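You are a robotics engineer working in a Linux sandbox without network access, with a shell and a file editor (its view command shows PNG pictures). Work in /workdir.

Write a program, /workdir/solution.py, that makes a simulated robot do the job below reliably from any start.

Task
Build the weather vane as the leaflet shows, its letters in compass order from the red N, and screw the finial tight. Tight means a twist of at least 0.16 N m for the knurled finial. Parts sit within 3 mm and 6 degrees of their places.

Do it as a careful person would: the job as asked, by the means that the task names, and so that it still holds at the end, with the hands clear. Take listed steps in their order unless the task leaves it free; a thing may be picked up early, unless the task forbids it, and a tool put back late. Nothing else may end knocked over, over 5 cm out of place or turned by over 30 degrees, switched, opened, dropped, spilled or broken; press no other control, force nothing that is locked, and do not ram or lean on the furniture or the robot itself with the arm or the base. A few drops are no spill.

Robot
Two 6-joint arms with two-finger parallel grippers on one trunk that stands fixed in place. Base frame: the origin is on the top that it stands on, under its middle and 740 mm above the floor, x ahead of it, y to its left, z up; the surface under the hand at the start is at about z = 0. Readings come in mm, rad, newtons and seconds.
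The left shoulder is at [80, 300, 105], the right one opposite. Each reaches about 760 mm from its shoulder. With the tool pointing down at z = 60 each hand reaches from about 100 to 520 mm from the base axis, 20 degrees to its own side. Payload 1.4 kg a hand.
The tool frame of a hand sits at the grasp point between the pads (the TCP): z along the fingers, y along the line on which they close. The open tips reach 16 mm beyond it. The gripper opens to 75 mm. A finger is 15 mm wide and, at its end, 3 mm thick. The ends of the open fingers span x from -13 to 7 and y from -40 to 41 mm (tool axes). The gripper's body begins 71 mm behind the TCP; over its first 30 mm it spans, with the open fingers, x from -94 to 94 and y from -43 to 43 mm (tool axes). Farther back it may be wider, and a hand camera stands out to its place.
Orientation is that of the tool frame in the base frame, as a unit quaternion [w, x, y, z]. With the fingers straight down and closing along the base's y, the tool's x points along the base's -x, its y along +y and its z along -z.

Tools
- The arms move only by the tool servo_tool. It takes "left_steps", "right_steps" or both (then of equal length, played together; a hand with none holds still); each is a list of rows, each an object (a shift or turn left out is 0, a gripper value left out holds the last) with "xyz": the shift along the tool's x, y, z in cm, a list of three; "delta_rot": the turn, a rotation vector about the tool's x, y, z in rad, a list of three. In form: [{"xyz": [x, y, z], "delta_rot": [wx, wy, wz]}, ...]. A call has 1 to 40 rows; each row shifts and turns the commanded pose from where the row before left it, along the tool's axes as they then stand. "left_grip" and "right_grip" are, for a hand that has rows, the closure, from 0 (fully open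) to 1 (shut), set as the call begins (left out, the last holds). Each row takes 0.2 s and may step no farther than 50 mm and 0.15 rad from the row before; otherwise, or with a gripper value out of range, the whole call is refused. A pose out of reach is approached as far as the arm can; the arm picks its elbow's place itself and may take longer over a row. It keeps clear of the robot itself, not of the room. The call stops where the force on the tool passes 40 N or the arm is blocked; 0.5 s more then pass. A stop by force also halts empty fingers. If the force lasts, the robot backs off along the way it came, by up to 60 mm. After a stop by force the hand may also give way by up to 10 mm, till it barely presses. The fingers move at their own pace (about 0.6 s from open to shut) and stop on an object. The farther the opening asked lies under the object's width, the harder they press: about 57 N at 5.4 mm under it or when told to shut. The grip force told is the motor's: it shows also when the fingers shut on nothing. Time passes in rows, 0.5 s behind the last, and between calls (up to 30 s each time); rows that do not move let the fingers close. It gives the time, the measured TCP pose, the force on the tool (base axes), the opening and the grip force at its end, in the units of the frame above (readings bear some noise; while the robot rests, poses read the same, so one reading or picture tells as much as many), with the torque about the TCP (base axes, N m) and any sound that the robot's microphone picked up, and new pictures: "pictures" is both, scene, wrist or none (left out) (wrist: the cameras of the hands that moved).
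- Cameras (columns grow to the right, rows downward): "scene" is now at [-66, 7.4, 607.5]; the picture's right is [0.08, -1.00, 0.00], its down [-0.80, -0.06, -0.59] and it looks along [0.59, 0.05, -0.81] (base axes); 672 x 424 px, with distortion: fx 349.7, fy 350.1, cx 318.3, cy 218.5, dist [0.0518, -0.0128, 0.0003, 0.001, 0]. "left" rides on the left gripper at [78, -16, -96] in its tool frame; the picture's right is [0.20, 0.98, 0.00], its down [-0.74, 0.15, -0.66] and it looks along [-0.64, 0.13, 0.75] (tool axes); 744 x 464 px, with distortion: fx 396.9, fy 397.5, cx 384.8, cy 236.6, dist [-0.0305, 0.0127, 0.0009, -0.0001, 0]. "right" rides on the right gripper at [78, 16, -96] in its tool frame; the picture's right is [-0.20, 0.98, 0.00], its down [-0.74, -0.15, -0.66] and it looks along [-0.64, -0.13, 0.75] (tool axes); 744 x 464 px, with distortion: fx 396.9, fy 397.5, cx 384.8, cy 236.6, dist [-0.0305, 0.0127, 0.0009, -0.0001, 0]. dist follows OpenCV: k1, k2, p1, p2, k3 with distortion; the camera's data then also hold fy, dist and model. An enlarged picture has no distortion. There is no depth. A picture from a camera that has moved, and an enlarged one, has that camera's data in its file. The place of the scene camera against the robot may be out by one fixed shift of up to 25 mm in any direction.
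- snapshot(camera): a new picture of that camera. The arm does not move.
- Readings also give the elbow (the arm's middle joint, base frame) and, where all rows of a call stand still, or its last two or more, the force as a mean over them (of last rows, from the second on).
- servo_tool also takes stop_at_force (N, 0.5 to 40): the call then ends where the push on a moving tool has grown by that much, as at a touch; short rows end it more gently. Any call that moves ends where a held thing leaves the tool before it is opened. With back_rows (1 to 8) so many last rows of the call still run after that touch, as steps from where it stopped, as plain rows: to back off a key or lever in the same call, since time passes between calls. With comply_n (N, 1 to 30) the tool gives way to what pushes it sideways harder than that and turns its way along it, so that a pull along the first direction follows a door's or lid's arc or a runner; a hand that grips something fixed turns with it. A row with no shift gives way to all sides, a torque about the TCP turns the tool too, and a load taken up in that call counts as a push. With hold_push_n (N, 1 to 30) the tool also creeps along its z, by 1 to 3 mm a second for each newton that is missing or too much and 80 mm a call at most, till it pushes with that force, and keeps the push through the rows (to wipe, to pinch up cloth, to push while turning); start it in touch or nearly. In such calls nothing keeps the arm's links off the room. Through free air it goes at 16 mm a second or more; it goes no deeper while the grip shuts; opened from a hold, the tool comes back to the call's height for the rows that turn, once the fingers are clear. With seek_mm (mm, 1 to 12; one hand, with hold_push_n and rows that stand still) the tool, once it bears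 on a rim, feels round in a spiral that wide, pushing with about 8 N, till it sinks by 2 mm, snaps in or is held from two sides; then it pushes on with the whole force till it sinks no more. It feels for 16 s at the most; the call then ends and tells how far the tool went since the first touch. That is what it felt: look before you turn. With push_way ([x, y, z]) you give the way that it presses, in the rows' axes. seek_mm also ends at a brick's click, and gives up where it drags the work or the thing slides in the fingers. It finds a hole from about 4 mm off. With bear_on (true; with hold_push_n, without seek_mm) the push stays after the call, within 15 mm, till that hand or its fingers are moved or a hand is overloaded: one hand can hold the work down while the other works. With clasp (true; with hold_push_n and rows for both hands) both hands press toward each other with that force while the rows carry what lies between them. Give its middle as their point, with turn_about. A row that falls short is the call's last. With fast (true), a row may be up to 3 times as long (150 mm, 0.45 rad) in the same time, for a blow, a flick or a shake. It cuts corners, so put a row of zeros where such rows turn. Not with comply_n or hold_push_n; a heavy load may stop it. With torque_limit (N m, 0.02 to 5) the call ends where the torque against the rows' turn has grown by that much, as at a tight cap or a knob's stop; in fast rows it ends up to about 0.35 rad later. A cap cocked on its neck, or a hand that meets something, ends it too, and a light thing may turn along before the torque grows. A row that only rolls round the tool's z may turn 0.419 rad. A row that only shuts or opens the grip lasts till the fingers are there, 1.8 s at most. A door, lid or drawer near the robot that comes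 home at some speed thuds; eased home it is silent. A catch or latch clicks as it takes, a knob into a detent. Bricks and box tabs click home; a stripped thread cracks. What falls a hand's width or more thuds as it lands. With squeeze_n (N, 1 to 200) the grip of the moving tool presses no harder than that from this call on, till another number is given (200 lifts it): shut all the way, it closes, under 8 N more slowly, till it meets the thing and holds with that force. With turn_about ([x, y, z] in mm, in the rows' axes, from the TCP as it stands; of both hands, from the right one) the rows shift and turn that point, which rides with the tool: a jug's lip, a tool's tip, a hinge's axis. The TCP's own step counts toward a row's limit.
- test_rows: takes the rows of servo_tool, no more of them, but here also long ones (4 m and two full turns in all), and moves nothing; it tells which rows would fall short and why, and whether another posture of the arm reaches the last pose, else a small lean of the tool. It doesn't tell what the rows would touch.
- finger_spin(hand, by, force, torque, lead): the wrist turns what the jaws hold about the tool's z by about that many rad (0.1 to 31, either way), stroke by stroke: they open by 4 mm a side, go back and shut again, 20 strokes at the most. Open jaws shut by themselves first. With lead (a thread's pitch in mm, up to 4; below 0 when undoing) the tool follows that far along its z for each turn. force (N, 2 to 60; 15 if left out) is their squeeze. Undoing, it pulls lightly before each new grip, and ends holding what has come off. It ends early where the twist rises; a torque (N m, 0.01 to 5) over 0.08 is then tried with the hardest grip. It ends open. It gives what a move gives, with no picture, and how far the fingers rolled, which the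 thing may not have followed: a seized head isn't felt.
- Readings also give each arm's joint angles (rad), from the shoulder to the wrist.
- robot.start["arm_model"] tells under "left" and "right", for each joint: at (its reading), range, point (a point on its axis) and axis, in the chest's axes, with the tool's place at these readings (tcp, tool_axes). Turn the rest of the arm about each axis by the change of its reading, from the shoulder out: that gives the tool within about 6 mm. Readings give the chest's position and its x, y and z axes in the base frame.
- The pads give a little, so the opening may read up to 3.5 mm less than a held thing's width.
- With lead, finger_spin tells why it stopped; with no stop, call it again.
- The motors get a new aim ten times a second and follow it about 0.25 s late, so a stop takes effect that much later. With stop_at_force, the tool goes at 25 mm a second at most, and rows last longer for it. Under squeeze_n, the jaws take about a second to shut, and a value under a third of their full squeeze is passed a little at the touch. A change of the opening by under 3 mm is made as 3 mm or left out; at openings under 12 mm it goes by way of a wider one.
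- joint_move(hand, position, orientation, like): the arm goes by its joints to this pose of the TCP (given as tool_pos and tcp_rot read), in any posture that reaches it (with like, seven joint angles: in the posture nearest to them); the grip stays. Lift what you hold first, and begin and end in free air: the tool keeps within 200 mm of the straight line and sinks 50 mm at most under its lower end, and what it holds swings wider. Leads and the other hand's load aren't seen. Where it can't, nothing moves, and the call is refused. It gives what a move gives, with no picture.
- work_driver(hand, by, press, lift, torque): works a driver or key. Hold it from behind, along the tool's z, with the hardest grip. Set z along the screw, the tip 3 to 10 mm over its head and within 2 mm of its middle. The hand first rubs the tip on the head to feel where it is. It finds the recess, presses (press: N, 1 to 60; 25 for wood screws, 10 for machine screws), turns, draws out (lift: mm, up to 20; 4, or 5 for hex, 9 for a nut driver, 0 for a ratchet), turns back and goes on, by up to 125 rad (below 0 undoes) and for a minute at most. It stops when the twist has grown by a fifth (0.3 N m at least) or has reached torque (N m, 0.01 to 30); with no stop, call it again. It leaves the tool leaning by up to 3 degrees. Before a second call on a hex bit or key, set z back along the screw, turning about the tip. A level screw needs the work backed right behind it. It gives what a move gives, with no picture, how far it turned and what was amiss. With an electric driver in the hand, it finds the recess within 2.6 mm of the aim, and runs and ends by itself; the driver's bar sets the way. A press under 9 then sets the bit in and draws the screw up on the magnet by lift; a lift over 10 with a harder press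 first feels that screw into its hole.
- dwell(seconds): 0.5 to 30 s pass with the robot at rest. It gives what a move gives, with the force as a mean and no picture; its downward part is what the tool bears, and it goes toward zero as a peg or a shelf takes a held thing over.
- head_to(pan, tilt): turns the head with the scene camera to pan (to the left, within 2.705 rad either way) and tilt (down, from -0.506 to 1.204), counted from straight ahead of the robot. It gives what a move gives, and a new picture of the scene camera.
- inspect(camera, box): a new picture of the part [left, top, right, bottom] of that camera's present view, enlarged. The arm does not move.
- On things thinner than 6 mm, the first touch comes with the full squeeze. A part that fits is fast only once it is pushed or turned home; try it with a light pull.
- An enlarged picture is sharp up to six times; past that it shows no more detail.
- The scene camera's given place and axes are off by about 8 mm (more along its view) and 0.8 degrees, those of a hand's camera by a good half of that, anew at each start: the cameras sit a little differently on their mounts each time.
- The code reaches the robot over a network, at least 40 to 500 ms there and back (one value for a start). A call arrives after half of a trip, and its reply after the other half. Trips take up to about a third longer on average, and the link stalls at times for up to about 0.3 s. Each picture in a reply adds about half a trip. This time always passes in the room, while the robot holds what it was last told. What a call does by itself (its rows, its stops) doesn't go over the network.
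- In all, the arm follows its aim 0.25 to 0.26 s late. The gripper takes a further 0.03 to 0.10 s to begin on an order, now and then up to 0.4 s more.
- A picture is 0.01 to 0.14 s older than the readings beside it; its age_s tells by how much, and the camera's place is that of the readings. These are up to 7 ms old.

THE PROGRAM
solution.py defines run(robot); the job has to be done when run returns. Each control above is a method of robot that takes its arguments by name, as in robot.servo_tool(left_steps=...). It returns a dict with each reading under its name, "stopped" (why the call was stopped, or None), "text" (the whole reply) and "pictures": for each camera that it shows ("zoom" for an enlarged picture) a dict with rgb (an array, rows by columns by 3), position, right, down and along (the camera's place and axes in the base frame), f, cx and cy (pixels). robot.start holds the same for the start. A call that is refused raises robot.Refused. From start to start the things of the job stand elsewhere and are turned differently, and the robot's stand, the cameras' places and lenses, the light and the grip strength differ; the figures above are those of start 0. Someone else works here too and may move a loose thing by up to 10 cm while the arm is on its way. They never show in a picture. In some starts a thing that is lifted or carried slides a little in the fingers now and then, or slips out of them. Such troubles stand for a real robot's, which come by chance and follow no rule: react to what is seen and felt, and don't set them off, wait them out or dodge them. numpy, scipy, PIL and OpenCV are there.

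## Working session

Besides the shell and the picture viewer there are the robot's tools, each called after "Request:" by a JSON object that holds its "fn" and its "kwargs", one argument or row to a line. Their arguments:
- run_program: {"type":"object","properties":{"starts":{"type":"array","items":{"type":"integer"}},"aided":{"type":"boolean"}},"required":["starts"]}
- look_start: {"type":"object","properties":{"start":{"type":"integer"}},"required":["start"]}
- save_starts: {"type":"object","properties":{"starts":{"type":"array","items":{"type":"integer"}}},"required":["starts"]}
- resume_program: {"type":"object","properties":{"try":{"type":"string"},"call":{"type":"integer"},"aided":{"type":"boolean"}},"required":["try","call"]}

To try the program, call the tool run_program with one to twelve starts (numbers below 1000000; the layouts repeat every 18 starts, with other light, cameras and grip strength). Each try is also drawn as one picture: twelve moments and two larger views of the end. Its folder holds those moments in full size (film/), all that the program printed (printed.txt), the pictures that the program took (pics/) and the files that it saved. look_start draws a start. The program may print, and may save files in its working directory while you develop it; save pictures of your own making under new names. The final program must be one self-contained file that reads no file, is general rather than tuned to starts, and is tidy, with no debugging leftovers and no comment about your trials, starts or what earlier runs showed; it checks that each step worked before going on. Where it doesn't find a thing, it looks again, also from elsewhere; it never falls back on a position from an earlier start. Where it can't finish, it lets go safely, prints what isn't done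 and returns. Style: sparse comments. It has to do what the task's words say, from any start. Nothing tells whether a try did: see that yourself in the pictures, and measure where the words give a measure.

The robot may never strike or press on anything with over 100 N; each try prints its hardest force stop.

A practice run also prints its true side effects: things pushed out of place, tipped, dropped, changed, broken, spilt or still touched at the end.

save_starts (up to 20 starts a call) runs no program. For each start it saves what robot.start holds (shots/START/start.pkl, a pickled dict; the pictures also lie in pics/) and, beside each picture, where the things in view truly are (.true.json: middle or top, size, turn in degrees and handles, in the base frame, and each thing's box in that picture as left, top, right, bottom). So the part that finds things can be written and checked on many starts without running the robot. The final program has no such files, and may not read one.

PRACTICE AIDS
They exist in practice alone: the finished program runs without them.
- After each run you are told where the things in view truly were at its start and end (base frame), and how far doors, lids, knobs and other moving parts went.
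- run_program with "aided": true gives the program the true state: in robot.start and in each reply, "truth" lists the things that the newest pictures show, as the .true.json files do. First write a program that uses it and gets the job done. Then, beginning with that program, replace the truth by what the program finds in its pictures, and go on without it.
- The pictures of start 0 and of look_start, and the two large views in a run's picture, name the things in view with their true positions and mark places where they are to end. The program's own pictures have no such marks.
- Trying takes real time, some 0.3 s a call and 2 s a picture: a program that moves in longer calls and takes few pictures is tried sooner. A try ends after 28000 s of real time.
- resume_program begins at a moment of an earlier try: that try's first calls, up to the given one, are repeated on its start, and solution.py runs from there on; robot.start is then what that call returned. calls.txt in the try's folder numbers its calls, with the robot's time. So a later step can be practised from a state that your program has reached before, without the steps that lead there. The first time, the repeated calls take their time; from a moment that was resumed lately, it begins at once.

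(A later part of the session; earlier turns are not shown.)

Request:
{"fn": "run_program", "kwargs": {
  "starts": [70,69,65,36,43,55]
}}

```text
start 70: the program ran to its end; ended at 2612 s after 1515 calls; force stops 0; side effects: none; picture: runs/034_start70/film.png
truly, at the start (base frame, mm): weather vane foot middle [139.0, 137.0, 126.0], turned 124.0 degrees; long sleeve middle [327.0, 286.0, 25.0], turned -11.0 degrees; four-way hub middle [209.0, 375.0, 11.0], turned -180.0 degrees; north letter middle [417.0, 479.0, 44.0], turned 98.0 degrees; east letter middle [291.0, 463.0, 44.0], turned 98.0 degrees; south letter middle [481.0, 488.0, 44.0], turned 98.0 degrees; west letter middle [354.0, 471.0, 44.0], turned 98.0 degrees; long sleeve middle [426.0, 225.0, 25.0], turned 53.0 degrees; three-way hub middle [345.0, 161.0, 11.0], turned 107.0 degrees; wind cup middle [289.0, -180.0, 9.0], turned 87.0 degrees; wind cup middle [627.0, -141.0, 11.0], turned -112.0 degrees; wind cup middle [360.0, 99.0, 9.0], turned 172.0 degrees; brass sleeve middle [329.0, 3.0, 20.0], turned 133.0 degrees; copper fish pointer middle [581.0, 170.0, 16.0], turned -42.0 degrees; knurled finial middle [508.0, 42.0, 14.0], turned -123.0 degrees; wind cup rack middle [474.0, -118.0, 22.0], turned -73.0 degrees
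truly, at the end (base frame, mm): weather vane foot middle [139.0, 136.0, 126.0], turned 124.0 degrees; long sleeve middle [139.0, 136.0, 127.0], turned -3.0 degrees; four-way hub middle [139.0, 137.0, 91.0], turned 117.0 degrees; north letter middle [167.0, 83.0, 114.0], turned -63.0 degrees; east letter middle [86.0, 109.0, 114.0], turned -153.0 degrees; south letter middle [111.0, 190.0, 114.0], turned 117.0 degrees; west letter middle [193.0, 165.0, 114.0], turned 27.0 degrees; long sleeve middle [139.0, 137.0, 55.0], turned 171.0 degrees; three-way hub middle [138.0, 140.0, 163.0], turned 112.0 degrees; wind cup middle [123.0, 190.0, 178.0], turned 112.0 degrees; wind cup middle [195.0, 123.0, 178.0], turned -8.0 degrees; wind cup middle [100.0, 94.0, 178.0], turned -128.0 degrees; brass sleeve middle [140.0, 136.0, 194.0], turned 138.0 degrees; copper fish pointer middle [141.0, 129.0, 227.0], turned 108.0 degrees; knurled finial middle [139.0, 136.0, 263.0], turned -25.0 degrees; amber gift box middle [180.0, -850.0, 11.0], turned -10.0 degrees
The weather vane is built and its finial is tight.

start 69: the program ran to its end; ended at 2686 s after 1944 calls; force stops 0; side effects: none; picture: runs/034_start69/film.png
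truly, at the start (base frame, mm): weather vane foot middle [547.0, -86.0, 126.0], turned 84.0 degrees; long sleeve middle [369.0, 394.0, 25.0], turned -108.0 degrees; four-way hub middle [350.0, -142.0, 11.0], turned -143.0 degrees; north letter middle [432.0, 245.0, 44.0], turned 97.0 degrees; east letter middle [305.0, 230.0, 44.0], turned 97.0 degrees; south letter middle [496.0, 252.0, 44.0], turned 97.0 degrees; west letter middle [369.0, 237.0, 44.0], turned 97.0 degrees; long sleeve middle [183.0, -67.0, 25.0], turned -102.0 degrees; three-way hub middle [613.0, -288.0, 11.0], turned -61.0 degrees; wind cup middle [185.0, -322.0, 11.0], turned -135.0 degrees; wind cup middle [498.0, -421.0, 9.0], turned -10.0 degrees; wind cup middle [436.0, -306.0, 21.0], turned 120.0 degrees; brass sleeve middle [286.0, 70.0, 20.0], turned 117.0 degrees; copper fish pointer middle [364.0, -83.0, 23.0], turned -127.0 degrees; knurled finial middle [363.0, 74.0, 14.0], turned 50.0 degrees; wind cup rack middle [348.0, -286.0, 22.0], turned -89.0 degrees
truly, at the end (base frame, mm): weather vane foot middle [547.0, -84.0, 126.0], turned 82.0 degrees; long sleeve middle [547.0, -85.0, 127.0], turned -95.0 degrees; four-way hub middle [547.0, -84.0, 91.0], turned 45.0 degrees; north letter middle [590.0, -41.0, 114.0], turned 45.0 degrees; east letter middle [590.0, -127.0, 114.0], turned -45.0 degrees; south letter middle [505.0, -127.0, 114.0], turned -135.0 degrees; west letter middle [504.0, -42.0, 114.0], turned 135.0 degrees; long sleeve middle [547.0, -85.0, 55.0], turned -137.0 degrees; three-way hub middle [543.0, -83.0, 163.0], turned 162.0 degrees; wind cup middle [553.0, -141.0, 178.0], turned -78.0 degrees; wind cup middle [592.0, -50.0, 178.0], turned 42.0 degrees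; wind cup middle [494.0, -62.0, 178.0], turned 162.0 degrees; brass sleeve middle [546.0, -84.0, 194.0], turned 41.0 degrees; copper fish pointer middle [553.0, -85.0, 227.0], turned 177.0 degrees; knurled finial middle [547.0, -84.0, 263.0], turned 164.0 degrees
The weather vane is built and its finial is tight.

start 65: the program ran to its end; ended at 3008 s after 1661 calls; force stops 0; side effects: none; picture: runs/034_start65/film.png
truly, at the start (base frame, mm): weather vane foot middle [354.0, 37.0, 126.0], turned -95.0 degrees; long sleeve middle [115.0, -74.0, 25.0], turned -60.0 degrees; four-way hub middle [393.0, 170.0, 11.0], turned -56.0 degrees; north letter middle [390.0, 318.0, 44.0], turned 83.0 degrees; east letter middle [263.0, 333.0, 44.0], turned 83.0 degrees; south letter middle [454.0, 310.0, 44.0], turned 83.0 degrees; west letter middle [327.0, 325.0, 44.0], turned 83.0 degrees; long sleeve middle [367.0, 432.0, 25.0], turned -153.0 degrees; three-way hub middle [249.0, 180.0, 11.0], turned 12.0 degrees; wind cup middle [392.0, -327.0, 9.0], turned 158.0 degrees; wind cup middle [468.0, -86.0, 9.0], turned -151.0 degrees; wind cup middle [579.0, -168.0, 9.0], turned 83.0 degrees; brass sleeve middle [460.0, -32.0, 20.0], turned 51.0 degrees; copper fish pointer middle [309.0, -103.0, 16.0], turned -19.0 degrees; knurled finial middle [535.0, -18.0, 14.0], turned -72.0 degrees; letter rack middle [356.0, 302.0, 16.0], turned 83.0 degrees
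truly, at the end (base frame, mm): weather vane foot middle [354.0, 37.0, 126.0], turned -95.0 degrees; long sleeve middle [355.0, 37.0, 127.0], turned -149.0 degrees; four-way hub middle [355.0, 37.0, 91.0], turned 142.0 degrees; north letter middle [317.0, -11.0, 114.0], turned -128.0 degrees; east letter middle [307.0, 74.0, 114.0], turned 142.0 degrees; south letter middle [392.0, 85.0, 114.0], turned 52.0 degrees; west letter middle [403.0, 0.0, 114.0], turned -38.0 degrees; long sleeve middle [354.0, 37.0, 55.0], turned 128.0 degrees; three-way hub middle [357.0, 40.0, 163.0], turned 51.0 degrees; wind cup middle [370.0, -18.0, 178.0], turned -69.0 degrees; wind cup middle [394.0, 78.0, 178.0], turned 51.0 degrees; wind cup middle [299.0, 52.0, 178.0], turned 171.0 degrees; brass sleeve middle [355.0, 37.0, 194.0], turned 6.0 degrees; copper fish pointer middle [358.0, 31.0, 227.0], turned 117.0 degrees; knurled finial middle [354.0, 37.0, 263.0], turned -135.0 degrees
The weather vane is built and its finial is tight.

start 36: the program ran to its end; ended at 2384 s after 1661 calls; force stops 0; side effects: none; picture: runs/034_start36/film.png
truly, at the start (base frame, mm): weather vane foot middle [394.0, 93.0, 126.0], turned 110.0 degrees; long sleeve middle [373.0, 213.0, 25.0], turned 117.0 degrees; four-way hub middle [595.0, 72.0, 11.0], turned 19.0 degrees; north letter middle [393.0, 380.0, 44.0], turned 67.0 degrees; south letter middle [452.0, 356.0, 44.0], turned 67.0 degrees; west letter middle [334.0, 405.0, 44.0], turned 67.0 degrees; long sleeve middle [152.0, 165.0, 25.0], turned -125.0 degrees; three-way hub middle [186.0, 92.0, 11.0], turned -77.0 degrees; wind cup middle [329.0, -304.0, 9.0], turned -79.0 degrees; wind cup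 middle [266.0, -49.0, 9.0], turned -25.0 degrees; wind cup middle [476.0, -160.0, 29.0], turned -133.0 degrees; brass sleeve middle [518.0, 103.0, 20.0], turned -14.0 degrees; copper fish pointer middle [524.0, -289.0, 16.0], turned 171.0 degrees; knurled finial middle [109.0, -124.0, 14.0], turned 162.0 degrees; letter rack middle [356.0, 375.0, 16.0], turned 67.0 degrees; wind cup rack middle [446.0, -174.0, 22.0], turned -83.0 degrees
truly, at the end (base frame, mm): weather vane foot middle [394.0, 93.0, 126.0], turned 109.0 degrees; long sleeve middle [393.0, 93.0, 55.0], turned 119.0 degrees; four-way hub middle [394.0, 93.0, 91.0], turned 153.0 degrees; north letter middle [366.0, 39.0, 114.0], turned -117.0 degrees; east letter middle [340.0, 120.0, 114.0], turned 153.0 degrees; south letter middle [421.0, 146.0, 114.0], turned 63.0 degrees; west letter middle [448.0, 65.0, 114.0], turned -27.0 degrees; long sleeve middle [394.0, 93.0, 127.0], turned 142.0 degrees; three-way hub middle [390.0, 91.0, 163.0], turned -149.0 degrees; wind cup middle [398.0, 150.0, 178.0], turned 91.0 degrees; wind cup middle [440.0, 61.0, 178.0], turned -29.0 degrees; wind cup middle [342.0, 69.0, 178.0], turned -149.0 degrees; brass sleeve middle [394.0, 93.0, 194.0], turned -59.0 degrees; copper fish pointer middle [399.0, 98.0, 227.0], turned -141.0 degrees; knurled finial middle [394.0, 93.0, 263.0], turned -74.0 degrees; amber gift box middle [180.0, -950.0, 11.0], turned -10.0 degrees
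The weather vane is built and its finial is tight.

start 43: the program ran to its end; ended at 1884 s after 1348 calls; force stops 0; side effects: none; picture: runs/034_start43/film.png
truly, at the start (base frame, mm): weather vane foot middle [374.0, -103.0, 126.0], turned -107.0 degrees; long sleeve middle [466.0, 69.0, 25.0], turned -110.0 degrees; four-way hub middle [404.0, 63.0, 11.0], turned 76.0 degrees; north letter middle [413.0, 270.0, 44.0], turned 95.0 degrees; east letter middle [286.0, 260.0, 44.0], turned 95.0 degrees; south letter middle [477.0, 276.0, 44.0], turned 95.0 degrees; west letter middle [350.0, 265.0, 44.0], turned 95.0 degrees; long sleeve middle [106.0, 116.0, 25.0], turned 174.0 degrees; three-way hub middle [155.0, -194.0, 11.0], turned 71.0 degrees; wind cup middle [510.0, -155.0, 9.0], turned -100.0 degrees; wind cup middle [240.0, -426.0, 9.0], turned 69.0 degrees; wind cup middle [398.0, -421.0, 12.0], turned -85.0 degrees; brass sleeve middle [189.0, -75.0, 20.0], turned 157.0 degrees; copper fish pointer middle [594.0, -321.0, 16.0], turned -62.0 degrees; knurled finial middle [231.0, 56.0, 14.0], turned -58.0 degrees; letter rack middle [383.0, 248.0, 16.0], turned 95.0 degrees
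truly, at the end (base frame, mm): weather vane foot middle [374.0, -103.0, 126.0], turned -108.0 degrees; long sleeve middle [374.0, -103.0, 55.0], turned -175.0 degrees; four-way hub middle [374.0, -102.0, 91.0], turned 70.0 degrees; north letter middle [395.0, -45.0, 114.0], turned 70.0 degrees; east letter middle [431.0, -123.0, 114.0], turned -20.0 degrees; south letter middle [354.0, -159.0, 114.0], turned -110.0 degrees; west letter middle [317.0, -82.0, 114.0], turned 160.0 degrees; long sleeve middle [374.0, -103.0, 127.0], turned 59.0 degrees; three-way hub middle [375.0, -107.0, 163.0], turned -87.0 degrees; wind cup middle [327.0, -72.0, 178.0], turned 153.0 degrees; wind cup middle [425.0, -77.0, 178.0], turned 33.0 degrees; wind cup middle [372.0, -160.0, 178.0], turned -87.0 degrees; brass sleeve middle [375.0, -103.0, 194.0], turned 99.0 degrees; copper fish pointer middle [367.0, -104.0, 227.0], turned 9.0 degrees; knurled finial middle [374.0, -103.0, 263.0], turned 139.0 degrees
The weather vane is built and its finial is tight.

start 55: the program ran to its end; ended at 2089 s after 1445 calls; force stops 0; side effects: none; picture: runs/034_start55/film.png
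truly, at the start (base frame, mm): weather vane foot middle [380.0, 16.0, 126.0], turned -83.0 degrees; long sleeve middle [546.0, -42.0, 25.0], turned -59.0 degrees; four-way hub middle [183.0, 66.0, 11.0], turned 79.0 degrees; north letter middle [383.0, 338.0, 44.0], turned 58.0 degrees; east letter middle [274.0, 406.0, 44.0], turned 58.0 degrees; south letter middle [437.0, 304.0, 44.0], turned 58.0 degrees; west letter middle [328.0, 372.0, 44.0], turned 58.0 degrees; long sleeve middle [610.0, 50.0, 25.0], turned -78.0 degrees; three-way hub middle [330.0, -156.0, 11.0], turned 75.0 degrees; wind cup middle [526.0, -270.0, 23.0], turned 36.0 degrees; wind cup middle [252.0, -292.0, 9.0], turned 91.0 degrees; wind cup middle [371.0, 152.0, 9.0], turned 149.0 degrees; brass sleeve middle [243.0, 32.0, 20.0], turned -160.0 degrees; copper fish pointer middle [501.0, 5.0, 16.0], turned 89.0 degrees; knurled finial middle [260.0, 171.0, 14.0], turned -2.0 degrees; wind cup rack middle [418.0, -266.0, 22.0], turned -91.0 degrees
truly, at the end (base frame, mm): weather vane foot middle [380.0, 16.0, 126.0], turned -83.0 degrees; long sleeve middle [380.0, 16.0, 55.0], turned -52.0 degrees; four-way hub middle [380.0, 16.0, 91.0], turned -14.0 degrees; north letter middle [439.0, 1.0, 114.0], turned -14.0 degrees; east letter middle [365.0, -43.0, 114.0], turned -104.0 degrees; south letter middle [321.0, 31.0, 114.0], turned 166.0 degrees; west letter middle [395.0, 75.0, 114.0], turned 76.0 degrees; long sleeve middle [380.0, 16.0, 127.0], turned -62.0 degrees; three-way hub middle [384.0, 15.0, 163.0], turned -27.0 degrees; wind cup middle [383.0, 73.0, 178.0], turned 93.0 degrees; wind cup middle [429.0, -14.0, 178.0], turned -27.0 degrees; wind cup middle [330.0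, -10.0, 178.0], turned -147.0 degrees; brass sleeve middle [380.0, 16.0, 194.0], turned 179.0 degrees; copper fish pointer middle [377.0, 10.0, 227.0], turned 62.0 degrees; knurled finial middle [380.0, 16.0, 263.0], turned 170.0 degrees
The weather vane is built and its finial is tight.
```

```bash
cd /workdir && for d in runs/034_*; do echo "== $d"; grep -E " (TROUBLE|STOP|STALL|END|RESYNC) |SHOVE|DELIVER lay" $d/log.txt | cut -c1-170; done
```

```text
== runs/034_start36
262s c116 i37 DELIVER lay 4.25 0
315s c163 i52 STALL 161.2 155.6
320s c166 i53 STALL 161.1 155.2
326s c169 i54 STALL 161 155.1
331s c172 i55 STALL 160.9 155
336s c175 i56 TROUBLE the four-way hub binds on its way down
453s c264 i78 DELIVER lay 0.43 0
741s c426 i149 TROUBLE the east letter lies otherwise than was thought
774s c448 i154 TROUBLE the east letter lies otherwise than was thought
1130s c649 i262 STALL 139.3 132.7
1136s c652 i263 STALL 139.3 133.3
1143s c655 i264 STALL 139.2 133.3
1150s c658 i265 STALL 139.1 133.2
1157s c661 i266 TROUBLE the long sleeve binds on its way down
1377s c812 i319 TROUBLE the wind cup is not where it was
1592s c919 i352 DELIVER lay 17.5 0
2109s c1225 i471 TROUBLE the left arm has no room where it has to go
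2144s c1246 i474 TROUBLE the left arm finds no free way
2814s c1611 i506 STOP stopped in row 13 (left hand): the torque grew by the amount asked; the commanded pose is now the measured one [-0.53 0.03 1.35 1.01 0.06 0.1] [-0.5
2824s c1620 i507 STOP stopped in row 4 (left hand): the torque grew by the amount asked; the commanded pose is now the measured one [-0.53 0.03 1.35 1.01 0.04 0.07] [-0.6
2833s c1629 i508 STOP stopped in row 4 (left hand): the torque grew by the amount asked; the commanded pose is now the measured one [-0.53 0.03 1.35 1.01 0.04 0.07] [-0.6
2842s c1638 i509 STOP stopped in row 4 (left hand): the torque grew by the amount asked; the commanded pose is now the measured one [-0.53 0.03 1.35 1.01 0.04 0.07] [-0.6
2868s c1661 i511 END None 2381.2
== runs/034_start43
149s c48 i12 TROUBLE the wind cup is not where it was seen
248s c118 i35 STALL 211.3 189.6
252s c122 i36 STALL 222.3 205.3
257s c126 i37 STALL 221.8 216.3
261s c130 i38 STALL 221.9 215.8
266s c134 i39 TROUBLE the long sleeve binds on its way down
423s c284 i85 DELIVER lay 4.91 0
521s c349 i114 STALL 2.72 -1.2
936s c614 i266 STALL 76.1 71.9
1021s c684 i287 STALL 72.4 67.3
1031s c690 i289 STALL 66.5 54
1045s c699 i292 STALL 19.6 15.7
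1278s c843 i392 DELIVER lay 1.9 0
1555s c985 i459 STALL 67.3 60.6
1594s c1001 i471 STALL 4.43 -1.2
1735s c1082 i516 DELIVER lay 3.05 0
2336s c1298 i577 STOP stopped in row 5 (right hand): the torque grew by the amount asked; the commanded pose is now the measured one [0.81 0.04 1.42 1.12 0.74 0.81] [0.32
2347s c1307 i578 STOP stopped in row 5 (right hand): the torque grew by the amount asked; the commanded pose is now the measured one [0.48 -0.2 1.7 0.76 -0.21 -0.17] [0.3
2359s c1316 i579 STOP stopped in row 6 (right hand): the torque grew by the amount asked; the commanded pose is now the measured one [0.48 -0.2 1.7 0.76 -0.21 -0.17] [0.3
2371s c1325 i580 STOP stopped in row 8 (right hand): the torque grew by the amount asked; the commanded pose is now the measured one [0.48 -0.2 1.7 0.76 -0.21 -0.17] [0.3
2399s c1348 i582 END None 1883
== runs/034_start55
221s c101 i36 STALL 149.4 142.7
229s c109 i42 STALL 137.5 129.1
238s c117 i44 STALL 128.4 119.5
246s c125 i46 STALL 114.1 107.3
253s c133 i48 TROUBLE the long sleeve binds on its way down
315s c192 i67 STALL 93.4 82.8
409s c282 i99 DELIVER lay 0.96 0
443s c306 i107 DELIVER lay 4.76 0
631s c413 i176 TROUBLE the west letter is not where it was
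1828s c1120 i474 STALL 67.2 60.9
2512s c1382 i560 STOP stopped in row 38 (left hand): the torque grew by the amount asked; the commanded pose is now the measured one [-0.5 0.27 1.12 1.17 0.76 0.79] [-0.5
2615s c1445 i567 END None 2086.7
== runs/034_start65
93s c33 i2 STOP None [-0.97 0.48 1.12 1.16 0.02 0.04] [-0.43 -0.1 1.52 1.52 0.51 0.87] (0 -0.09 -0.01) time_s: 70.7
93s c34 i2 TROUBLE the left arm did not get where it was sent: it was held back
230s c113 i58 TROUBLE the left hand seems too far from its readings
299s c171 i71 STALL 150.6 142.2
319s c187 i75 STALL 53.4 49.9
335s c199 i80 STALL 8.61 5.1
444s c279 i105 DELIVER lay 2.4 0
485s c303 i121 DELIVER lay 1.59 0
1204s c682 i328 STALL 139 133.8
1247s c702 i337 STALL 16.3 12.6
1287s c729 i347 TROUBLE the right hand seems too far from its readings
1559s c859 i400 STALL 7.26 2.06
1586s c867 i402 STALL 2.79 -1.2
1810s c966 i438 DELIVER lay 1.91 0
1862s c995 i447 DELIVER lay 0.87 0
1901s c1010 i454 TROUBLE the left hand seems too far from its readings
1946s c1031 i459 TROUBLE the three-way hub is not where it was
2001s c1062 i465 DELIVER lay 0.83 0
2034s c1075 i471 TROUBLE the left arm finds no free way
2237s c1167 i500 TROUBLE the right hand seems too far from its readings
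2320s c1208 i510 TROUBLE the right hand seems too far from its readings
2357s c1227 i511 DELIVER lay 14.9 0
2647s c1400 i577 TROUBLE the finial is not where it was
3158s c1611 i626 STOP stopped in row 37 (right hand): the torque grew by the amount asked; the commanded pose is now the measured one [1.11 0.41 0.9 1.27 0.79 0.88] [1.09
3169s c1620 i627 STOP stopped in row 4 (right hand): the torque grew by the amount asked; the commanded pose is now the measured one [0.83 0.04 1.42 0.7 -0.17 -0.18] [0.6
3180s c1629 i628 STOP stopped in row 5 (right hand): the torque grew by the amount asked; the commanded pose is now the measured one [0.83 0.04 1.42 0.7 -0.17 -0.18] [0.6
3191s c1638 i629 STOP stopped in row 5 (right hand): the torque grew by the amount asked; the commanded pose is now the measured one [0.83 0.04 1.43 0.7 -0.17 -0.18] [0.6
3219s c1661 i631 END None 3000.3
== runs/034_start69
263s c125 i40 STALL 105.4 97
268s c129 i41 STALL 104.4 99.4
276s c137 i43 STALL 94.2 86.4
285s c145 i45 STALL 82.3 76.2
290s c149 i46 TROUBLE the long sleeve binds on its way down
411s c252 i72 DELIVER lay 0.88 0
510s c326 i93 STALL 45.8 42.1
522s c334 i95 STALL 31.5 27.8
541s c346 i98 STALL 3.84 -1.2
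1087s c672 i296 STALL 9.4 4.37
1100s c680 i298 STALL 3.52 -1.2
1137s c704 i305 DELIVER lay 0.2 0
1244s c785 i337 TROUBLE the hand does not line up with the three-way hub
1289s c820 i347 DELIVER lay 3.4 0
1331s c851 i358 DELIVER lay 26.4 0
1365s c868 i367 TROUBLE the three-way hub is not where it was
1413s c899 i380 TROUBLE the three-way hub is not where it was
1469s c927 i389 TROUBLE the three-way hub is not where it was
1523s c957 i396 DELIVER lay 3.2 0
1576s c988 i407 DELIVER lay 26.2 0
1670s c1037 i423 STALL 89.5 82.8
1840s c1147 i462 DELIVER lay 3.49 0
2050s c1262 i515 STALL 2.46 -1.2
2075s c1274 i518 RESYNC left [4.08 46.7 -71.7 18.4 9.79 6.18] [-0.84 0.54 1.19 0.47 -0.58 -0.36]
2365s c1443 i576 STALL 67.2 59.7
2423s c1482 i592 TROUBLE the fish pointer lies otherwise than was thought
2465s c1511 i597 DELIVER lay 0.81 0
2563s c1580 i633 STALL 27.8 20.1
2572s c1584 i634 STALL 27.8 21.8
3221s c1894 i737 STOP stopped in row 20 (right hand): the torque grew by the amount asked; the commanded pose is now the measured one [0.59 0.56 0.85 0.94 0.75 0.63] [0.3
3234s c1903 i738 STOP stopped in row 8 (right hand): the torque grew by the amount asked; the commanded pose is now the measured one [0.35 0.27 1.31 0.5 -0.17 -0.04] [0.2
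3245s c1912 i739 STOP stopped in row 9 (right hand): the torque grew by the amount asked; the commanded pose is now the measured one [0.35 0.27 1.31 0.5 -0.17 -0.04] [0.2
3255s c1921 i740 STOP stopped in row 7 (right hand): the torque grew by the amount asked; the commanded pose is now the measured one [0.35 0.27 1.31 0.5 -0.17 -0.04] [0.2
3278s c1944 i742 END None 2684.3
== runs/034_start70
230s c95 i30 STALL 95.8 91.2
257s c123 i39 DELIVER lay 2.13 0
358s c212 i68 DELIVER lay 1.17 0
406s c247 i85 DELIVER lay 2.58 0
1063s c647 i266 STALL 22.3 17.4
1209s c738 i316 DELIVER lay 0.75 0
1248s c762 i323 DELIVER lay 1.92 0
1446s c866 i373 PLAN wind cup right SHOVE 48.2 [-0 -47 0] [639.2 -139.7 7.41]
1487s c889 i389 PLAN wind cup right SHOVE 48.8 [-0 -47 0] [638.6 -170.6 6.1]
1524s c910 i397 PLAN wind cup right SHOVE 33.6 [-40.7 23.5 0] [632.1 -168.4 7.87]
1732s c1001 i438 STOP stopped in row 1 (right hand): the held thing left the tool; the commanded pose is now the measured one [0.03 0.95 1 1.08 -0.34 1.97] [0.02 0.92 1 1
1732s c1002 i438 TROUBLE the right arm did not get where it was sent: stopped in row 1 (right hand): the held thing left the tool; the commanded pose is now the measured 
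1816s c1043 i455 TROUBLE the wind cup lies otherwise than was thought
1839s c1057 i456 PLAN wind cup right SHOVE 58.7 [-47 0 0] [594.5 -169.5 6.52]
2082s c1212 i525 STALL 27.2 22.2
2095s c1218 i527 STALL 19 11.8
2130s c1240 i534 DELIVER lay 4.69 0
2748s c1469 i566 STOP stopped in row 16 (right hand): the torque grew by the amount asked; the commanded pose is now the measured one [1.5 0.12 1.38 0.83 0.36 0.3] [1.29 
2761s c1477 i567 STOP stopped in row 7 (right hand): the torque grew by the amount asked; the commanded pose is now the measured one [1.32 0.08 1.42 0.78 -0.2 -0.18] [1.2
2773s c1485 i568 STOP stopped in row 10 (right hand): the torque grew by the amount asked; the commanded pose is now the measured one [1.32 0.08 1.42 0.78 -0.2 -0.18] [1.
2787s c1493 i569 STOP stopped in row 11 (right hand): the torque grew by the amount asked; the commanded pose is now the measured one [1.32 0.08 1.42 0.78 -0.2 -0.18] [1.
2814s c1515 i571 END None 2607.6
```

View /workdir/runs/034_start65/film.png

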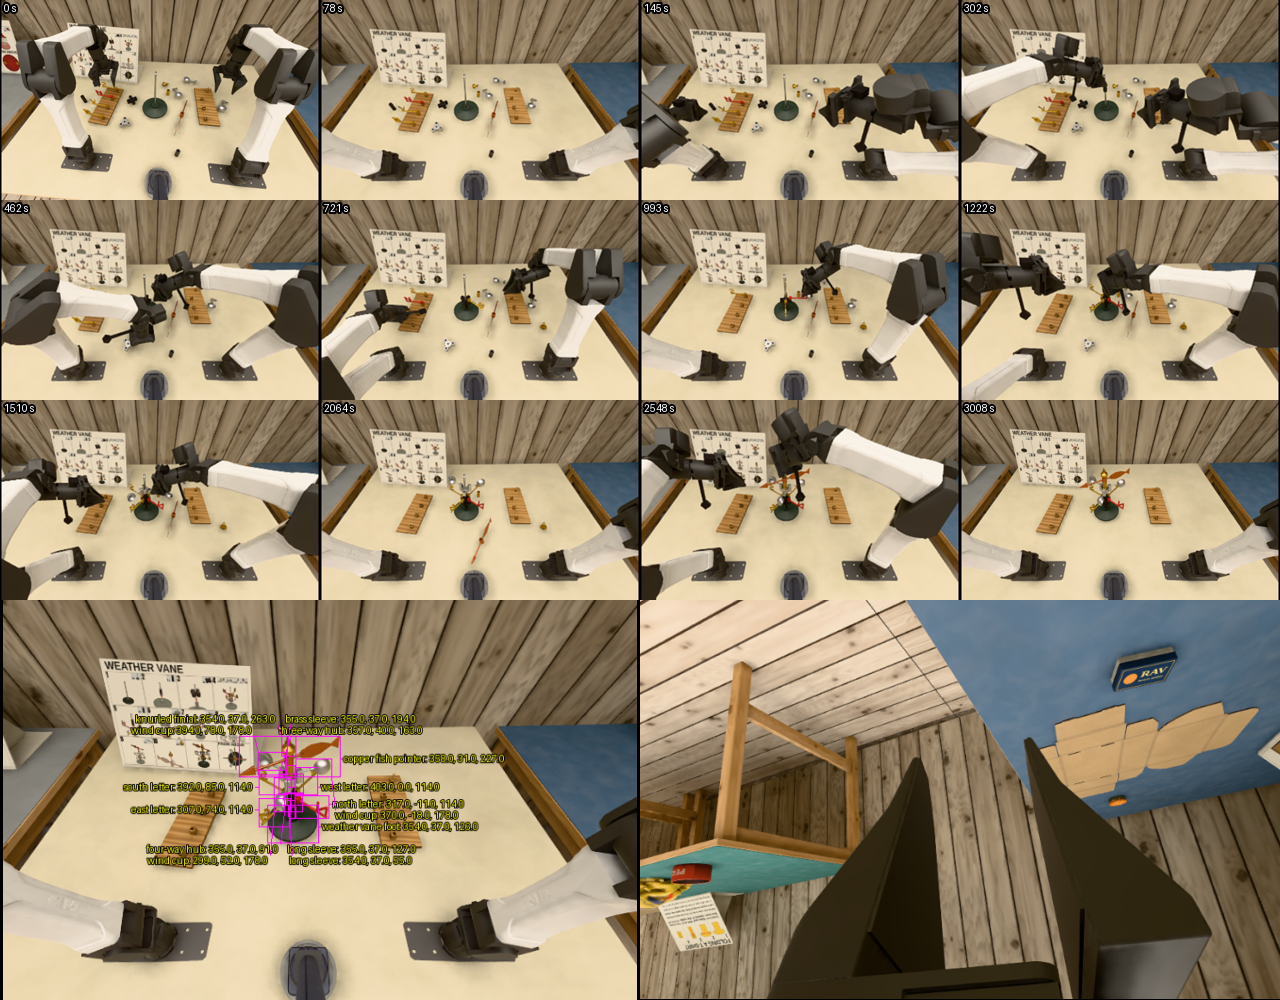

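```bash
cd /workdir && tail -42 runs/034_start55/log.txt | cut -c1-220; echo; sed -n 1,30p runs/034_start65/log.txt | cut -c1-520; sed -n 28,36p runs/034_start65/calls.txt | cut -c1-250
```

```text
2512s c1382 i560 STOP stopped in row 38 (left hand): the torque grew by the amount asked; the commanded pose is now the measured one [-0.5 0.27 1.12 1.17 0.76 0.79] [-0.51 0.24 1.16 1.12 0.73 0.72] (0.05 0.04 -0.15) 
2517s c1386 i560 plant (0.92) 435.6 [0.18 0.1]
2520s c1389 i560 measure ((finial (0.00/0 0.76/180 0.70/96)) (brass  (1.00/53 0.95/65 0.88/80)) (foot (0.00/0 1.00/1 0.65/5))) ([-0.67 -0.37 0.27 0.36] [0.09 -0.38 -0.16 0.08] [-0.14 -0.14 -0 0] [0 0.01 -0.27 0.08])
2520s c1389 i561 finial 0.26 [381.4 16.3 0]
2523s c1390 i561 gripped 26.9 (-0.03 0.05 -0.12) (-1.4 3.7 -0.1)
2527s c1391 i561 stroke 36 (0.12 0.02 0.55) (0.1 -3.3 7.2) [9.77 -10.4 24.5 -11.8 34 41.4] None
2531s c1394 i561 plant (0.92) 435.6 [0.15 0.13]
2534s c1397 i561 measure ((finial (0.00/0 0.77/180 0.65/97)) (brass  (0.97/59 0.92/64 0.85/80)) (foot (0.00/0 0.00/0 0.83/5))) ([0.29 0.56 -0.29 0.2] [-0.07 0.09 -0.07 0.15] [-0.16 -0.14 -0 0] [-0.01 -0 0.05 0.1])
2534s c1397 i562 finial 0.31 [381.4 16.3 0]
2536s c1398 i562 gripped 26.5 (-0.1 0.06 -0.05) (-0.3 0.4 1.3)
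2543s c1399 i562 stroke 36 (0.25 -0.04 0.59) (-0.2 -4.5 5) [10.6 -8.26 19.8 -6.43 37.6 43.9] None
2546s c1402 i562 plant (0.91) 438.4 [0.17 0.13]
2550s c1405 i562 measure ((finial (0.00/0 0.74/179 0.64/96)) (brass  (0.95/63 0.92/62 0.90/80)) (foot (0.00/0 0.19/6 0.66/5))) ([0.19 -0.78 -0.11 0.22] [-0.13 -0.06 -0.1 0.05] [-0.15 -0.11 -0 0] [-0 -0.02 0.11 0.14])
2550s c1405 i563 finial 0.42 [381.4 16.3 0]
2552s c1406 i563 gripped 26.5 (0.01 0.09 -0.01) (0 0.6 0.6)
2557s c1407 i563 stroke 36 (0.12 0.06 0.54) (-0.2 -4.8 4.2) [7.75 -11 21.3 -2.91 33.2 44.7] None
2560s c1410 i563 plant (0.91) 438.4 [0.14 0.13]
2564s c1413 i563 measure ((finial (0.99/4 0.79/180 0.63/99)) (brass  (0.99/55 0.96/60 0.88/80)) (foot (0.00/0 0.35/3 0.47/5))) ([-0.22 0.26 0.26 0.25] [0.06 -0.1 -0.2 0.05] [-0.18 -0.14 -0 0] [-0.01 0.04 -0.11 0.15])
2564s c1413 i564 finial 0.31 [381.4 16.3 0]
2566s c1414 i564 gripped 26.5 (-0.01 -0.01 -0.08) (-2.3 5.4 -0.3)
2571s c1415 i564 stroke 36 (0.07 0.12 0.52) (0.7 -4.4 6.2) [6.86 -14.1 28.2 -6.81 32.1 41.4] None
2575s c1418 i564 plant (0.92) 435.6 [0.18 0.14]
2579s c1421 i564 measure ((finial (0.00/0 0.78/180 0.66/90)) (brass  (0.99/51 0.93/62 0.91/80)) (foot (0.00/0 0.00/0 0.75/5))) ([0.37 -0.08 0.17 0.11] [-0.06 -0.04 -0.11 0.04] [-0.17 -0.13 -0 0] [-0.03 0.01 -0.03 0.07])
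2579s c1421 i565 finial 0.28 [381.4 16.3 0]
2581s c1422 i565 gripped 26.5 (-0.2 -0.09 -0.28) (-2.4 8.4 -0.1)
2587s c1423 i565 stroke 36 (0.1 0.09 0.48) (0.9 -4.8 4.7) [6.22 -14 28.1 -6.76 31.5 43] None
2591s c1426 i565 plant (0.91) 438.4 [0.16 0.13]
2594s c1429 i565 measure ((finial (0.00/0 0.74/179 0.70/98)) (brass  (0.97/59 0.94/61 0.90/80)) (foot (0.00/0 0.00/0 0.63/5))) ([-0.06 0.16 -0.14 0.15] [0.08 0.07 -0.15 0.05] [-0.15 -0.13 -0 0] [-0.01 0.01 0.04 0.08])
2594s c1429 i566 finial 0.31 [381.4 16.3 0]
2613s c1445 i566 turn four-way hub -1.24 483.4 -131.9
2614s c1445 i566 turn three-way hub -115.8 336.2 -53.7
2614s c1445 i566 turn fish pointer 3.35 220.9 -18.4
2615s c1445 i566 review cup rack 0.86 True 1
2615s c1445 i566 review letter rack 0.86 True 1
2615s c1445 i566 review north letter 0.61 False 0.86
2615s c1445 i566 review west letter 0.84 True 0.82
2615s c1445 i566 review south letter 0.65 True 0.92
2615s c1445 i566 review east letter 0.7 True 0.94
2615s c1445 i566 review wind cup 0.8 True 1
2615s c1445 i566 review wind cup 0.75 True 1
2615s c1445 i566 review wind cup 0.84 True 1
2615s c1445 i567 END None 2086.7

4s c7 i0 mount left 0.96 [73.9 -18.6 -88.3]
9s c15 i0 mount right 0.98 [72.5 13.2 -91]
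91s c32 i1 locate left 0.69 10 8 [9.52 6.2]
93s c33 i2 STOP None [-0.97 0.48 1.12 1.16 0.02 0.04] [-0.43 -0.1 1.52 1.52 0.51 0.87] (0 -0.09 -0.01) time_s: 70.7
left_tool_pos: [263.4, 150.6, 227.1]
left_tcp_rot: [0.151, 0.601, 0.752, -0.222]
left_ft_force: [-2.2, 1.1, -3.7]
left_wrist_torque: [0.0, -0.09, -0.01]
left_gripper_width: 74.7
left_grip_force: 0.2
left_joint angles: [0.429, -0.099, 0.0, 1.52, 1.517, 1.065, -0.867]
left_elbow: [53.9, 3
93s c34 i2 TROUBLE the left arm did not get where it was sent: it was held back
106s c48 i2 review cup rack 0.89 True 1
106s c48 i2 review letter rack 0.87 True 1
106s c48 i2 review west letter 0.81 True 0.94
106s c48 i2 review east letter 0.74 True 0.82
106s c48 i2 review north letter 0.79 True 0.97
106s c48 i2 review south letter 0.69 True 0.97
106s c48 i2 review long sleeve 0.96 True 0.8
106s c48 i2 review long sleeve 0.94 True 1
106s c48 i2 review four-way hub 0.73 True 0.88
106s c48 i2 review fish pointer 0.9 True 0.62
106s c48 i2 review brass sleeve 0.93 True 1
106s c48 i2 review finial 0.71 True 0.71
106s c48 i2 review wind cup 0.77 True 1
106s c48 i2 review three-way hub 0.75 True 0.75
106s c48 i2 review wind cup 0.74 True 1
106s c48 i2 review wind cup 0.75 True 0.97
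106s c48 i3 CHECKPOINT 48
28 38.0 s inspect
29 38.6 s inspect
30 39.2 s inspect
31 67.1 s servo_tool
32 67.5 s inspect
33 70.7 s servo_tool
34 71.8 s joint_move
35 77.9 s servo_tool
36 78.3 s inspect
```

```bash
cd /workdir && cat src/j_look.py
```

```text
# ---------------------------------------------------------------- moving about and looking

NEW_POSE, NEAR_POSE, AT_REST = (6, 6, 6, 3, 3, 3), (2, 2, 2, 0.8, 0.8, 0.8), (1.4, 1.4, 1.4, 0.5, 0.5, 0.5)


def camera_turns(view, things, span):
    """Some turns of a camera, the likeliest first, that bring the outlines of things onto edges."""
    outlines = [Outline(view, t, things, int(t.solid.radius), False) for t in things]
    if sum(len(o.P) for o in outlines) < 20:
        return []
    u, normal, weight = (np.concatenate([getattr(o, name) for o in outlines]) for name in ('u', 'normal', 'weight'))
    rays = np.c_[u - view.centre, np.full(len(u), view.f)]
    sectors = np.round(heading(normal) / (PI / 8)).astype(int) % 8
    maps = view.edge_maps(4)
    swings = np.linspace(-span, span, 2 * int(span / 0.01) + 1)
    turns = np.stack(grid(swings, swings, swings[::2]), 1)
    scores = []
    for R in np.array_split(Rot.from_rotvec(turns).as_matrix(), len(swings)):
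        x, y = np.clip((view.pixels(rays @ R) + 0.5) / 4, 0, view.size // 4 - 1).astype(int).T
        scores.append(weight @ maps[sectors[:, None], y, x])
    scores, found = np.concatenate(scores) * (1 - 0.1 * (turns ** 2).sum(1) / span ** 2), []
    for _ in range(6):
        found.append(turns[scores.argmax()])
        scores[np.linalg.norm(turns - found[-1], axis=1) < 2 * DEG] = 0
    return found


def rocked(kind, angles):
    """Turns of a part about its own axes, by some degrees either way, that leave most of its edges near their places."""
    return [turning(rot(axis * angle * DEG), kind.solid.P.mean(0)) for angle in angles for axis in (EY, -EY, EX, -EX, EZ, -EZ)]


class Observer:
    def __init__(self, rig, bench):
        self.rig, self.bench, self.arms = rig, bench, rig.arms

    def travel(self, arm, goal, opening=None, clear=True):
        """Takes an arm to a posture; the other arm is parked first if it is in the way."""
        bench, width, load = self.bench, opening or arm.opening, arm.load()
        self.rig.aim = arm, goal
        shared, alone = (bench.obstacles(arm, alone=a).of_arm(arm.hand, goal[None], width, load)[0] for a in (False, True))
        if alone < -2 or arm.margin(goal) < 0.01:
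            raise Trouble(f'the {arm.hand} arm has no room where it has to go')
        path = find_path(arm.hand, arm.q, goal, bench.obstacles(arm), width, load) if shared >= min(alone, 15) else None
        if path is None and clear:
            self.park(self.arms[OTHER[arm.hand]], False)
            return self.travel(arm, goal, opening, False)
        if path is None:
            raise Trouble(f'the {arm.hand} arm finds no free way')
        arm.follow(path[1:], 170, learn=0.5, **arm.jaws(opening))

    def arrive(self, arm, T, away, opening=None):
        """Takes a hand to T and locates it. Where that is narrow, it first stops short, along the vector away, and locates it there."""
        Q = ik(arm.hand, shifted(T, np.arange(4)[:, None] * 20 * away))
        room = self.bench.obstacles(arm, alone=True).of_arm(arm.hand, Q, opening or arm.opening, arm.load())
        k = np.argmax(np.minimum(room, 16) - np.arange(4) - 50 * (arm.margin(Q) < 0.05))
        self.rig.aim = arm, Q[0]
        if room[0] < -2 or arm.margin(Q[0]) < 0.01:
            raise Trouble(f'the {arm.hand} arm has no room where it has to go')
        self.travel(arm, Q[k], opening)
        if k:
            self.locate(arm)
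            arm.come(T, -20 * k * away, 60)
        return self.locate(arm)

    def park(self, arm, clear=True):
        if norm(arm.q - PARK[arm.hand]) > 0.15:
            self.travel(arm, PARK[arm.hand], clear=clear)

    def calibrate_camera(self, arm):
        """Finds where a hand's camera sits against its fingers."""
        pairs = []
        for opening in (25, OPEN):
            arm.grip(opening)
            tips = [(x, y * (opening / 2 + 8), z) for x in (-25, 7) for y in (-1, 1) for z in (-20, 16)]
            view = self.rig.look(arm.hand, apply(arm.frame.T, tips), 10)
            view.blockers = []
            pairs += [(view, Frame(finger.T, arm.frame, solid=finger.solid)) for finger in arm.fingers]
        fit = Fit([], [], search=10, pairs=pairs, loose={arm.mount: (4, 4, 4, 0.4, 0.4, 0.4)})
        note('mount', arm.hand, fit.support(), arm.mount.T[:3, 3])  #dbg

    def calibrate_arm(self, arm):
        """Learns an arm's reading error from postures high over the large things."""
        large = [t for t in self.bench.things if t.kind.colour in ('green', 'wood')]
        for thing in sorted(large, key=lambda t: -SIDE[arm.hand] * t.T[1, 3]):
            Q, _, cost = self.posts(arm, thing.T[:3, 3], (380, 440, 500), (36, 46, 56))
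            if np.isfinite(cost.min()):
                self.travel(arm, Q[cost.argmin()])
                view, seen = self.locate(arm)
                if seen and thing.kind is CUP_RACK:
                    self.check_rack(arm, view, thing, seen)
        self.park(arm)

    def check_rack(self, arm, view, rack, seen):
        """Finds which way round the cup rack stands."""
        start, found = rack.T, []
        for turn in (0, PI):
            rack.T = start @ pose(R=rz(turn))
            fit = Fit([view, self.bench.sight.view], list({rack, *seen}), 0, WIDE_REACHES, 300, others=self.bench.things, loose={rack: FLAT, arm.frame: NEW_POSE})
            found.append((fit.support(rack), rack.T, arm.frame.T))
            fit.undo()
        note('rack', [f[0] for f in found])  #dbg
        _, rack.T, arm.frame.T = max(found, key=lambda f: f[0])
        arm.learn()

    def locate(self, arm):
        """Finds a hand's true pose from the known things that its camera sees; gives the view and those things."""
        view = self.rig.enlarge(arm.hand, vec(0, 0), self.rig.size(arm.hand))
        dump(self, [arm], [view], [], {}, 0, ())  #dbg
        return view, self.locate_in(arm, view)

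    def locate_in(self, arm, view):
        eye, start = view.frame.world(), arm.frame.T
        near = [t for t in self.bench.things if t.kind is not LEAFLET and all(t is not a.held for a in self.arms.values())
                and view.inside(view.project(t.balls()[:, :3])).mean() > 0.05 and norm(t.middle() - eye[:3, 3]) < 700]
        best = 0, start, []
        for turn in camera_turns(view, near, (5 if arm.fixes else 10) * DEG):
            arm.frame.T = turning(rot(eye[:3, :3] @ turn), eye[:3, 3]) @ start
            arm.frame.expect(start, NEW_POSE if arm.fixes else 2 * vec(*NEW_POSE))
            fit = Fit([view], near, search=18, reaches=(9, 7, 5, 3.5, 2.5, 1.8), most=110, others=[arm.held] * bool(arm.held))
            sure = [t for t in near if fit.support(t) > 0.5]
            bounds = (9, 3.5 * DEG) if len(sure) < 2 else (12 + len(sure), (3.5 + 0.4 * len(sure)) * DEG)
            likely = any(max(np.divide(apart(T, arm.frame.T), bounds)) < 1 for T in (start, fk(arm.hand, arm.read + arm.bias)))
            if (likely or len(sure) > 1 and not arm.fixes) and sum(map(fit.seen, sure)) > 150 and fit.crosswise(*sure) > 18:
                best = max(best, (fit.support(), arm.frame.T, sure), key=lambda b: b[0])
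            if best[0] > 0.65:
                break
        note('locate', arm.hand, best[0], len(near), len(best[2]), vec(*apart(start, best[1])) / (1, DEG))  #dbg
        arm.frame.T = best[1] if best[0] > 0.5 else start
        show('locate', [view], near)  #dbg
        if best[0] > 0.5:
            arm.learn()
        arm.update()
        return best[2] if best[0] > 0.5 else []

    def views_of(self, arms, P, spare):
        return [self.rig.look(camera, P, spare) for camera in ['scene'] + [arm.hand for arm in arms]]

    def measure(self, arms, views, bodies, loose, search=3.0, context=()):
        """Fits bodies and hands to views from the scene camera and the cameras of some arms, the working one first."""
        dump(self, arms, views, bodies, loose, search, context)  #dbg
        pairs = list(context) + [(view, body) for view in views for body in bodies]
        pairs += [(view, finger) for view in views for finger in arms[0].fingers if view.frame is not arms[0].mount]
        others = [t for t in self.bench.things if t not in bodies]
        loose = {**{arm.frame: AT_REST for arm in arms}, arms[0].frame: NEAR_POSE, **loose}
        fit = Fit([], bodies, search, (3.5, 2.5, 1.6, 1.0, 0.7) if search > 4 else (2.0, 1.3, 0.9, 0.7), 240, pairs, others, loose)
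        note('measure', [(b.kind.name[:6], [f'{fit.support(b, view=v):.2f}/{fit.seen(b, view=v):.0f}' for v in views]) for b in bodies],  #dbg
             [np.r_[f.T[:3, 3] - T[:3, 3], apart(f.T, T)[1] / DEG] for f, T in fit.before.items()])  #dbg
        show('measure', views, bodies + arms[0].fingers)  #dbg
        return fit

    def posts(self, arm, target, distances, rises):
        """Postures, the present one first, from which a hand's camera would face a point; the camera's poses; their costs."""
        distance, azimuth, rise = grid(distances, np.arange(-2.2, 2.21, 0.2) + heading(target - BASE[arm.hand]), vec(*rises) * DEG)
        R = tool_rot(azimuth, 62 * DEG - rise)
        sight = (rz(azimuth) @ ry(rise))[..., 0]
        Q = ik(arm.hand, pose(target - sight * distance[:, None] - R @ arm.mount.T[:3, 3], R))
        Q = np.vstack([arm.q, Q[arm.margin(Q) > 0.17]])
        eyes = fk(arm.hand, Q) @ arm.mount.T
        ray = target - eyes[:, :3, 3]
        fit = (unit(ray) * (fk(arm.hand, Q)[:, :3, :3] @ ry(-28 * DEG) @ EZ)).sum(1) > 0.992
        obstacles = self.bench.obstacles(arm, alone=True, extra=self.bench.swept([CUP, FISH, *LETTERS]))
        fit[fit] = obstacles.of_arm(arm.hand, Q[fit], OPEN) > 24
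        cost = np.linalg.norm(ray, axis=1) / 250 + 2 * (unit(ray) @ unit(target - self.rig.scene.world()[:3, 3])) ** 2
        return Q, eyes[:, :3, 3], np.where(fit, cost + arm.shyness(fk(arm.hand, Q)), np.inf)

    def hidden_share(self, eyes, P, blockers):
        """For each eye, the share of some points that is hidden by solids at their poses."""
        shares = np.zeros(len(eyes))
        for k, eye in enumerate(eyes):
            shares[k] = np.any([solid.hides(apply(inv(T), eye), apply(inv(T), P), grow=1) for solid, T in blockers] + [0 * P[:, 0]], 0).mean()
        return shares

    def look_out(self, P, distances, part=None):
        """Takes a free hand to where its camera sees some points well; gives the arm and its view of the table."""
        options, target = [], P.mean(0)
        blockers = [(t.solid, t.world()) for t in self.bench.things if t is not part and norm(t.middle() - target) < t.solid.radius + 120]
        for arm in [a for a in self.arms.values() if a.held is None]:
            Q, eyes, cost = self.posts(arm, target, distances, (30, 42, 54, 66))
            live = np.argsort(cost)[:min(50, np.isfinite(cost).sum())]
            cost[live] += 5 * self.hidden_share(eyes[live], P, blockers)
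            if part and part.kind is FISH:
                cost[live] += 4 - 4 * abs(unit(eyes[live] - target) @ part.T[:3, 1])
            options += [(cost[k], arm, Q[k]) for k in live]
        if not options:
            return None, None
        _, arm, q = min(options, key=lambda o: o[0])
        self.travel(arm, q, OPEN)
        return arm, Sight(self.locate(arm)[0], self.bench.wall)

    def examine(self, part):
        """Looks at a loose part from close by and takes the pose that fits this and the scene camera's picture best."""
        bench, kind = self.bench, part.kind
        part.checked, seen = True, Thing(kind, part.T)
        arm, close = self.look_out(apply(part.T, core_of(kind)[::3]), (180, 220, 270, 330), part)
        if arm is None:
            return
        others = [t for t in bench.things if t is not part and (t.parent or norm(t.middle() - part.middle()) < t.solid.radius + 160)]
        sights, starts = [close, bench.sight][:2 - part.disturbed], [part.T]
        frees = [sight.free(kind.colour, others, BASES) for sight in sights]
        for sight, free in zip(sights, frees):
            around = free & sight.mask(np.r_[part.middle(), kind.solid.radius / 2 + 20][None])
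            for seed in sight.seeds(around, 8.0, 1):
                starts += [t.T for leaning in (False, True) for _, t in sight.best(kind, seed, free, others, leaning)[:3]]

        def rated(T):
            thing = Thing(kind, T)
            fit = Fit([s.view for s in sights], [thing], 14, WIDE_REACHES[1:], 200, others=others, loose={thing: (10, 10, 8, 10, 10, 10), arm.frame: AT_REST})
            ratings = []
            for sight, free, outline in zip(sights, frees, fit.outlines):
                thing.quality = sight.quality(outline, others)
                ratings.append(sight.rate(thing, free, others))
            result = np.average(ratings, weights=(2, 1)[:len(sights)]), thing.T, arm.frame.T
            fit.undo()
            return result

        found = [rated(T) for T in starts]
        for _ in range(2):
            rating, T, _ = max(found, key=lambda f: f[0])
            found += [rated(T @ S) for S in rocked(kind, (13, 28))] if 0.25 < rating < 0.62 else []
        part.quality, T, arm.frame.T = max(found, key=lambda f: f[0])
        note('examine', kind.name, [f[0] for f in found], vec(*apart(part.T, T)) / (1, DEG), T[:3, 3], T[2, :3])  #dbg
        part.T = T
        show('examine', [s.view for s in sights], [part])  #dbg
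        if part.quality < 0.4:
            bench.things.remove(part)
            bench.ghosts = bench.ghosts[-2:] + [seen]
            raise Trouble(f'the {kind.name} is not where it was seen')
        arm.learn()
        if kind is FISH:
            self.right_way_up(arm, part)

    def right_way_up(self, arm, fish):
        """The fish's eye is above its middle line."""
        view = self.rig.look(arm.hand, apply(fish.T, [(x, 0, z) for x in (-70, -20) for z in (-5, 31)]), 6)
        flipped = fish.T @ pose((0, 0, 26), rx(PI))
        patch = np.stack(grid(np.arange(-8, 8.1, 0.5), [0], np.arange(-5, 5.1, 0.5)), 1) + (-36, 0, 13)
        u = view.project(apply(fish.T, patch)).astype(np.float32)
        light = cv2.remap(view.smooth[..., 0], u[:, :1], u[:, 1:], cv2.INTER_LINEAR)[:, 0]
        dark = light < 0.6 * np.median(light)
        note('eye', dark.sum(), patch[dark].mean(0) if dark.any() else '')  #dbg
        show('eye', [view], [fish])  #dbg
        if dark.sum() > 6 and patch[dark, 2].mean() < 12:
            fish.T = flipped

    def look_around(self):
        """Searches the table with the hands' cameras till all parts are known."""
        bench = self.bench
        behind = bench.sight.view.on_level(bench.sight.view.project(apply(bench.foot.T, (0, 0, 100))), 0)
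        for spot in [behind, bench.foot.T[:3, 3]] + [vec(x, y, 0) for x in (480, 230) for y in (0, 260, -260, 450, -450)]:
            if not bench.missing(PARTS):
                return
            arm, sight = self.look_out(spot + ring(50, 5, 8), (280, 340, 400))
            if arm:
                known = list(bench.things)
                bench.hunt(sight)
                for thing in bench.things:
                    thing.disturbed |= thing not in known
                show('around', [sight.view], bench.things)  #dbg
```

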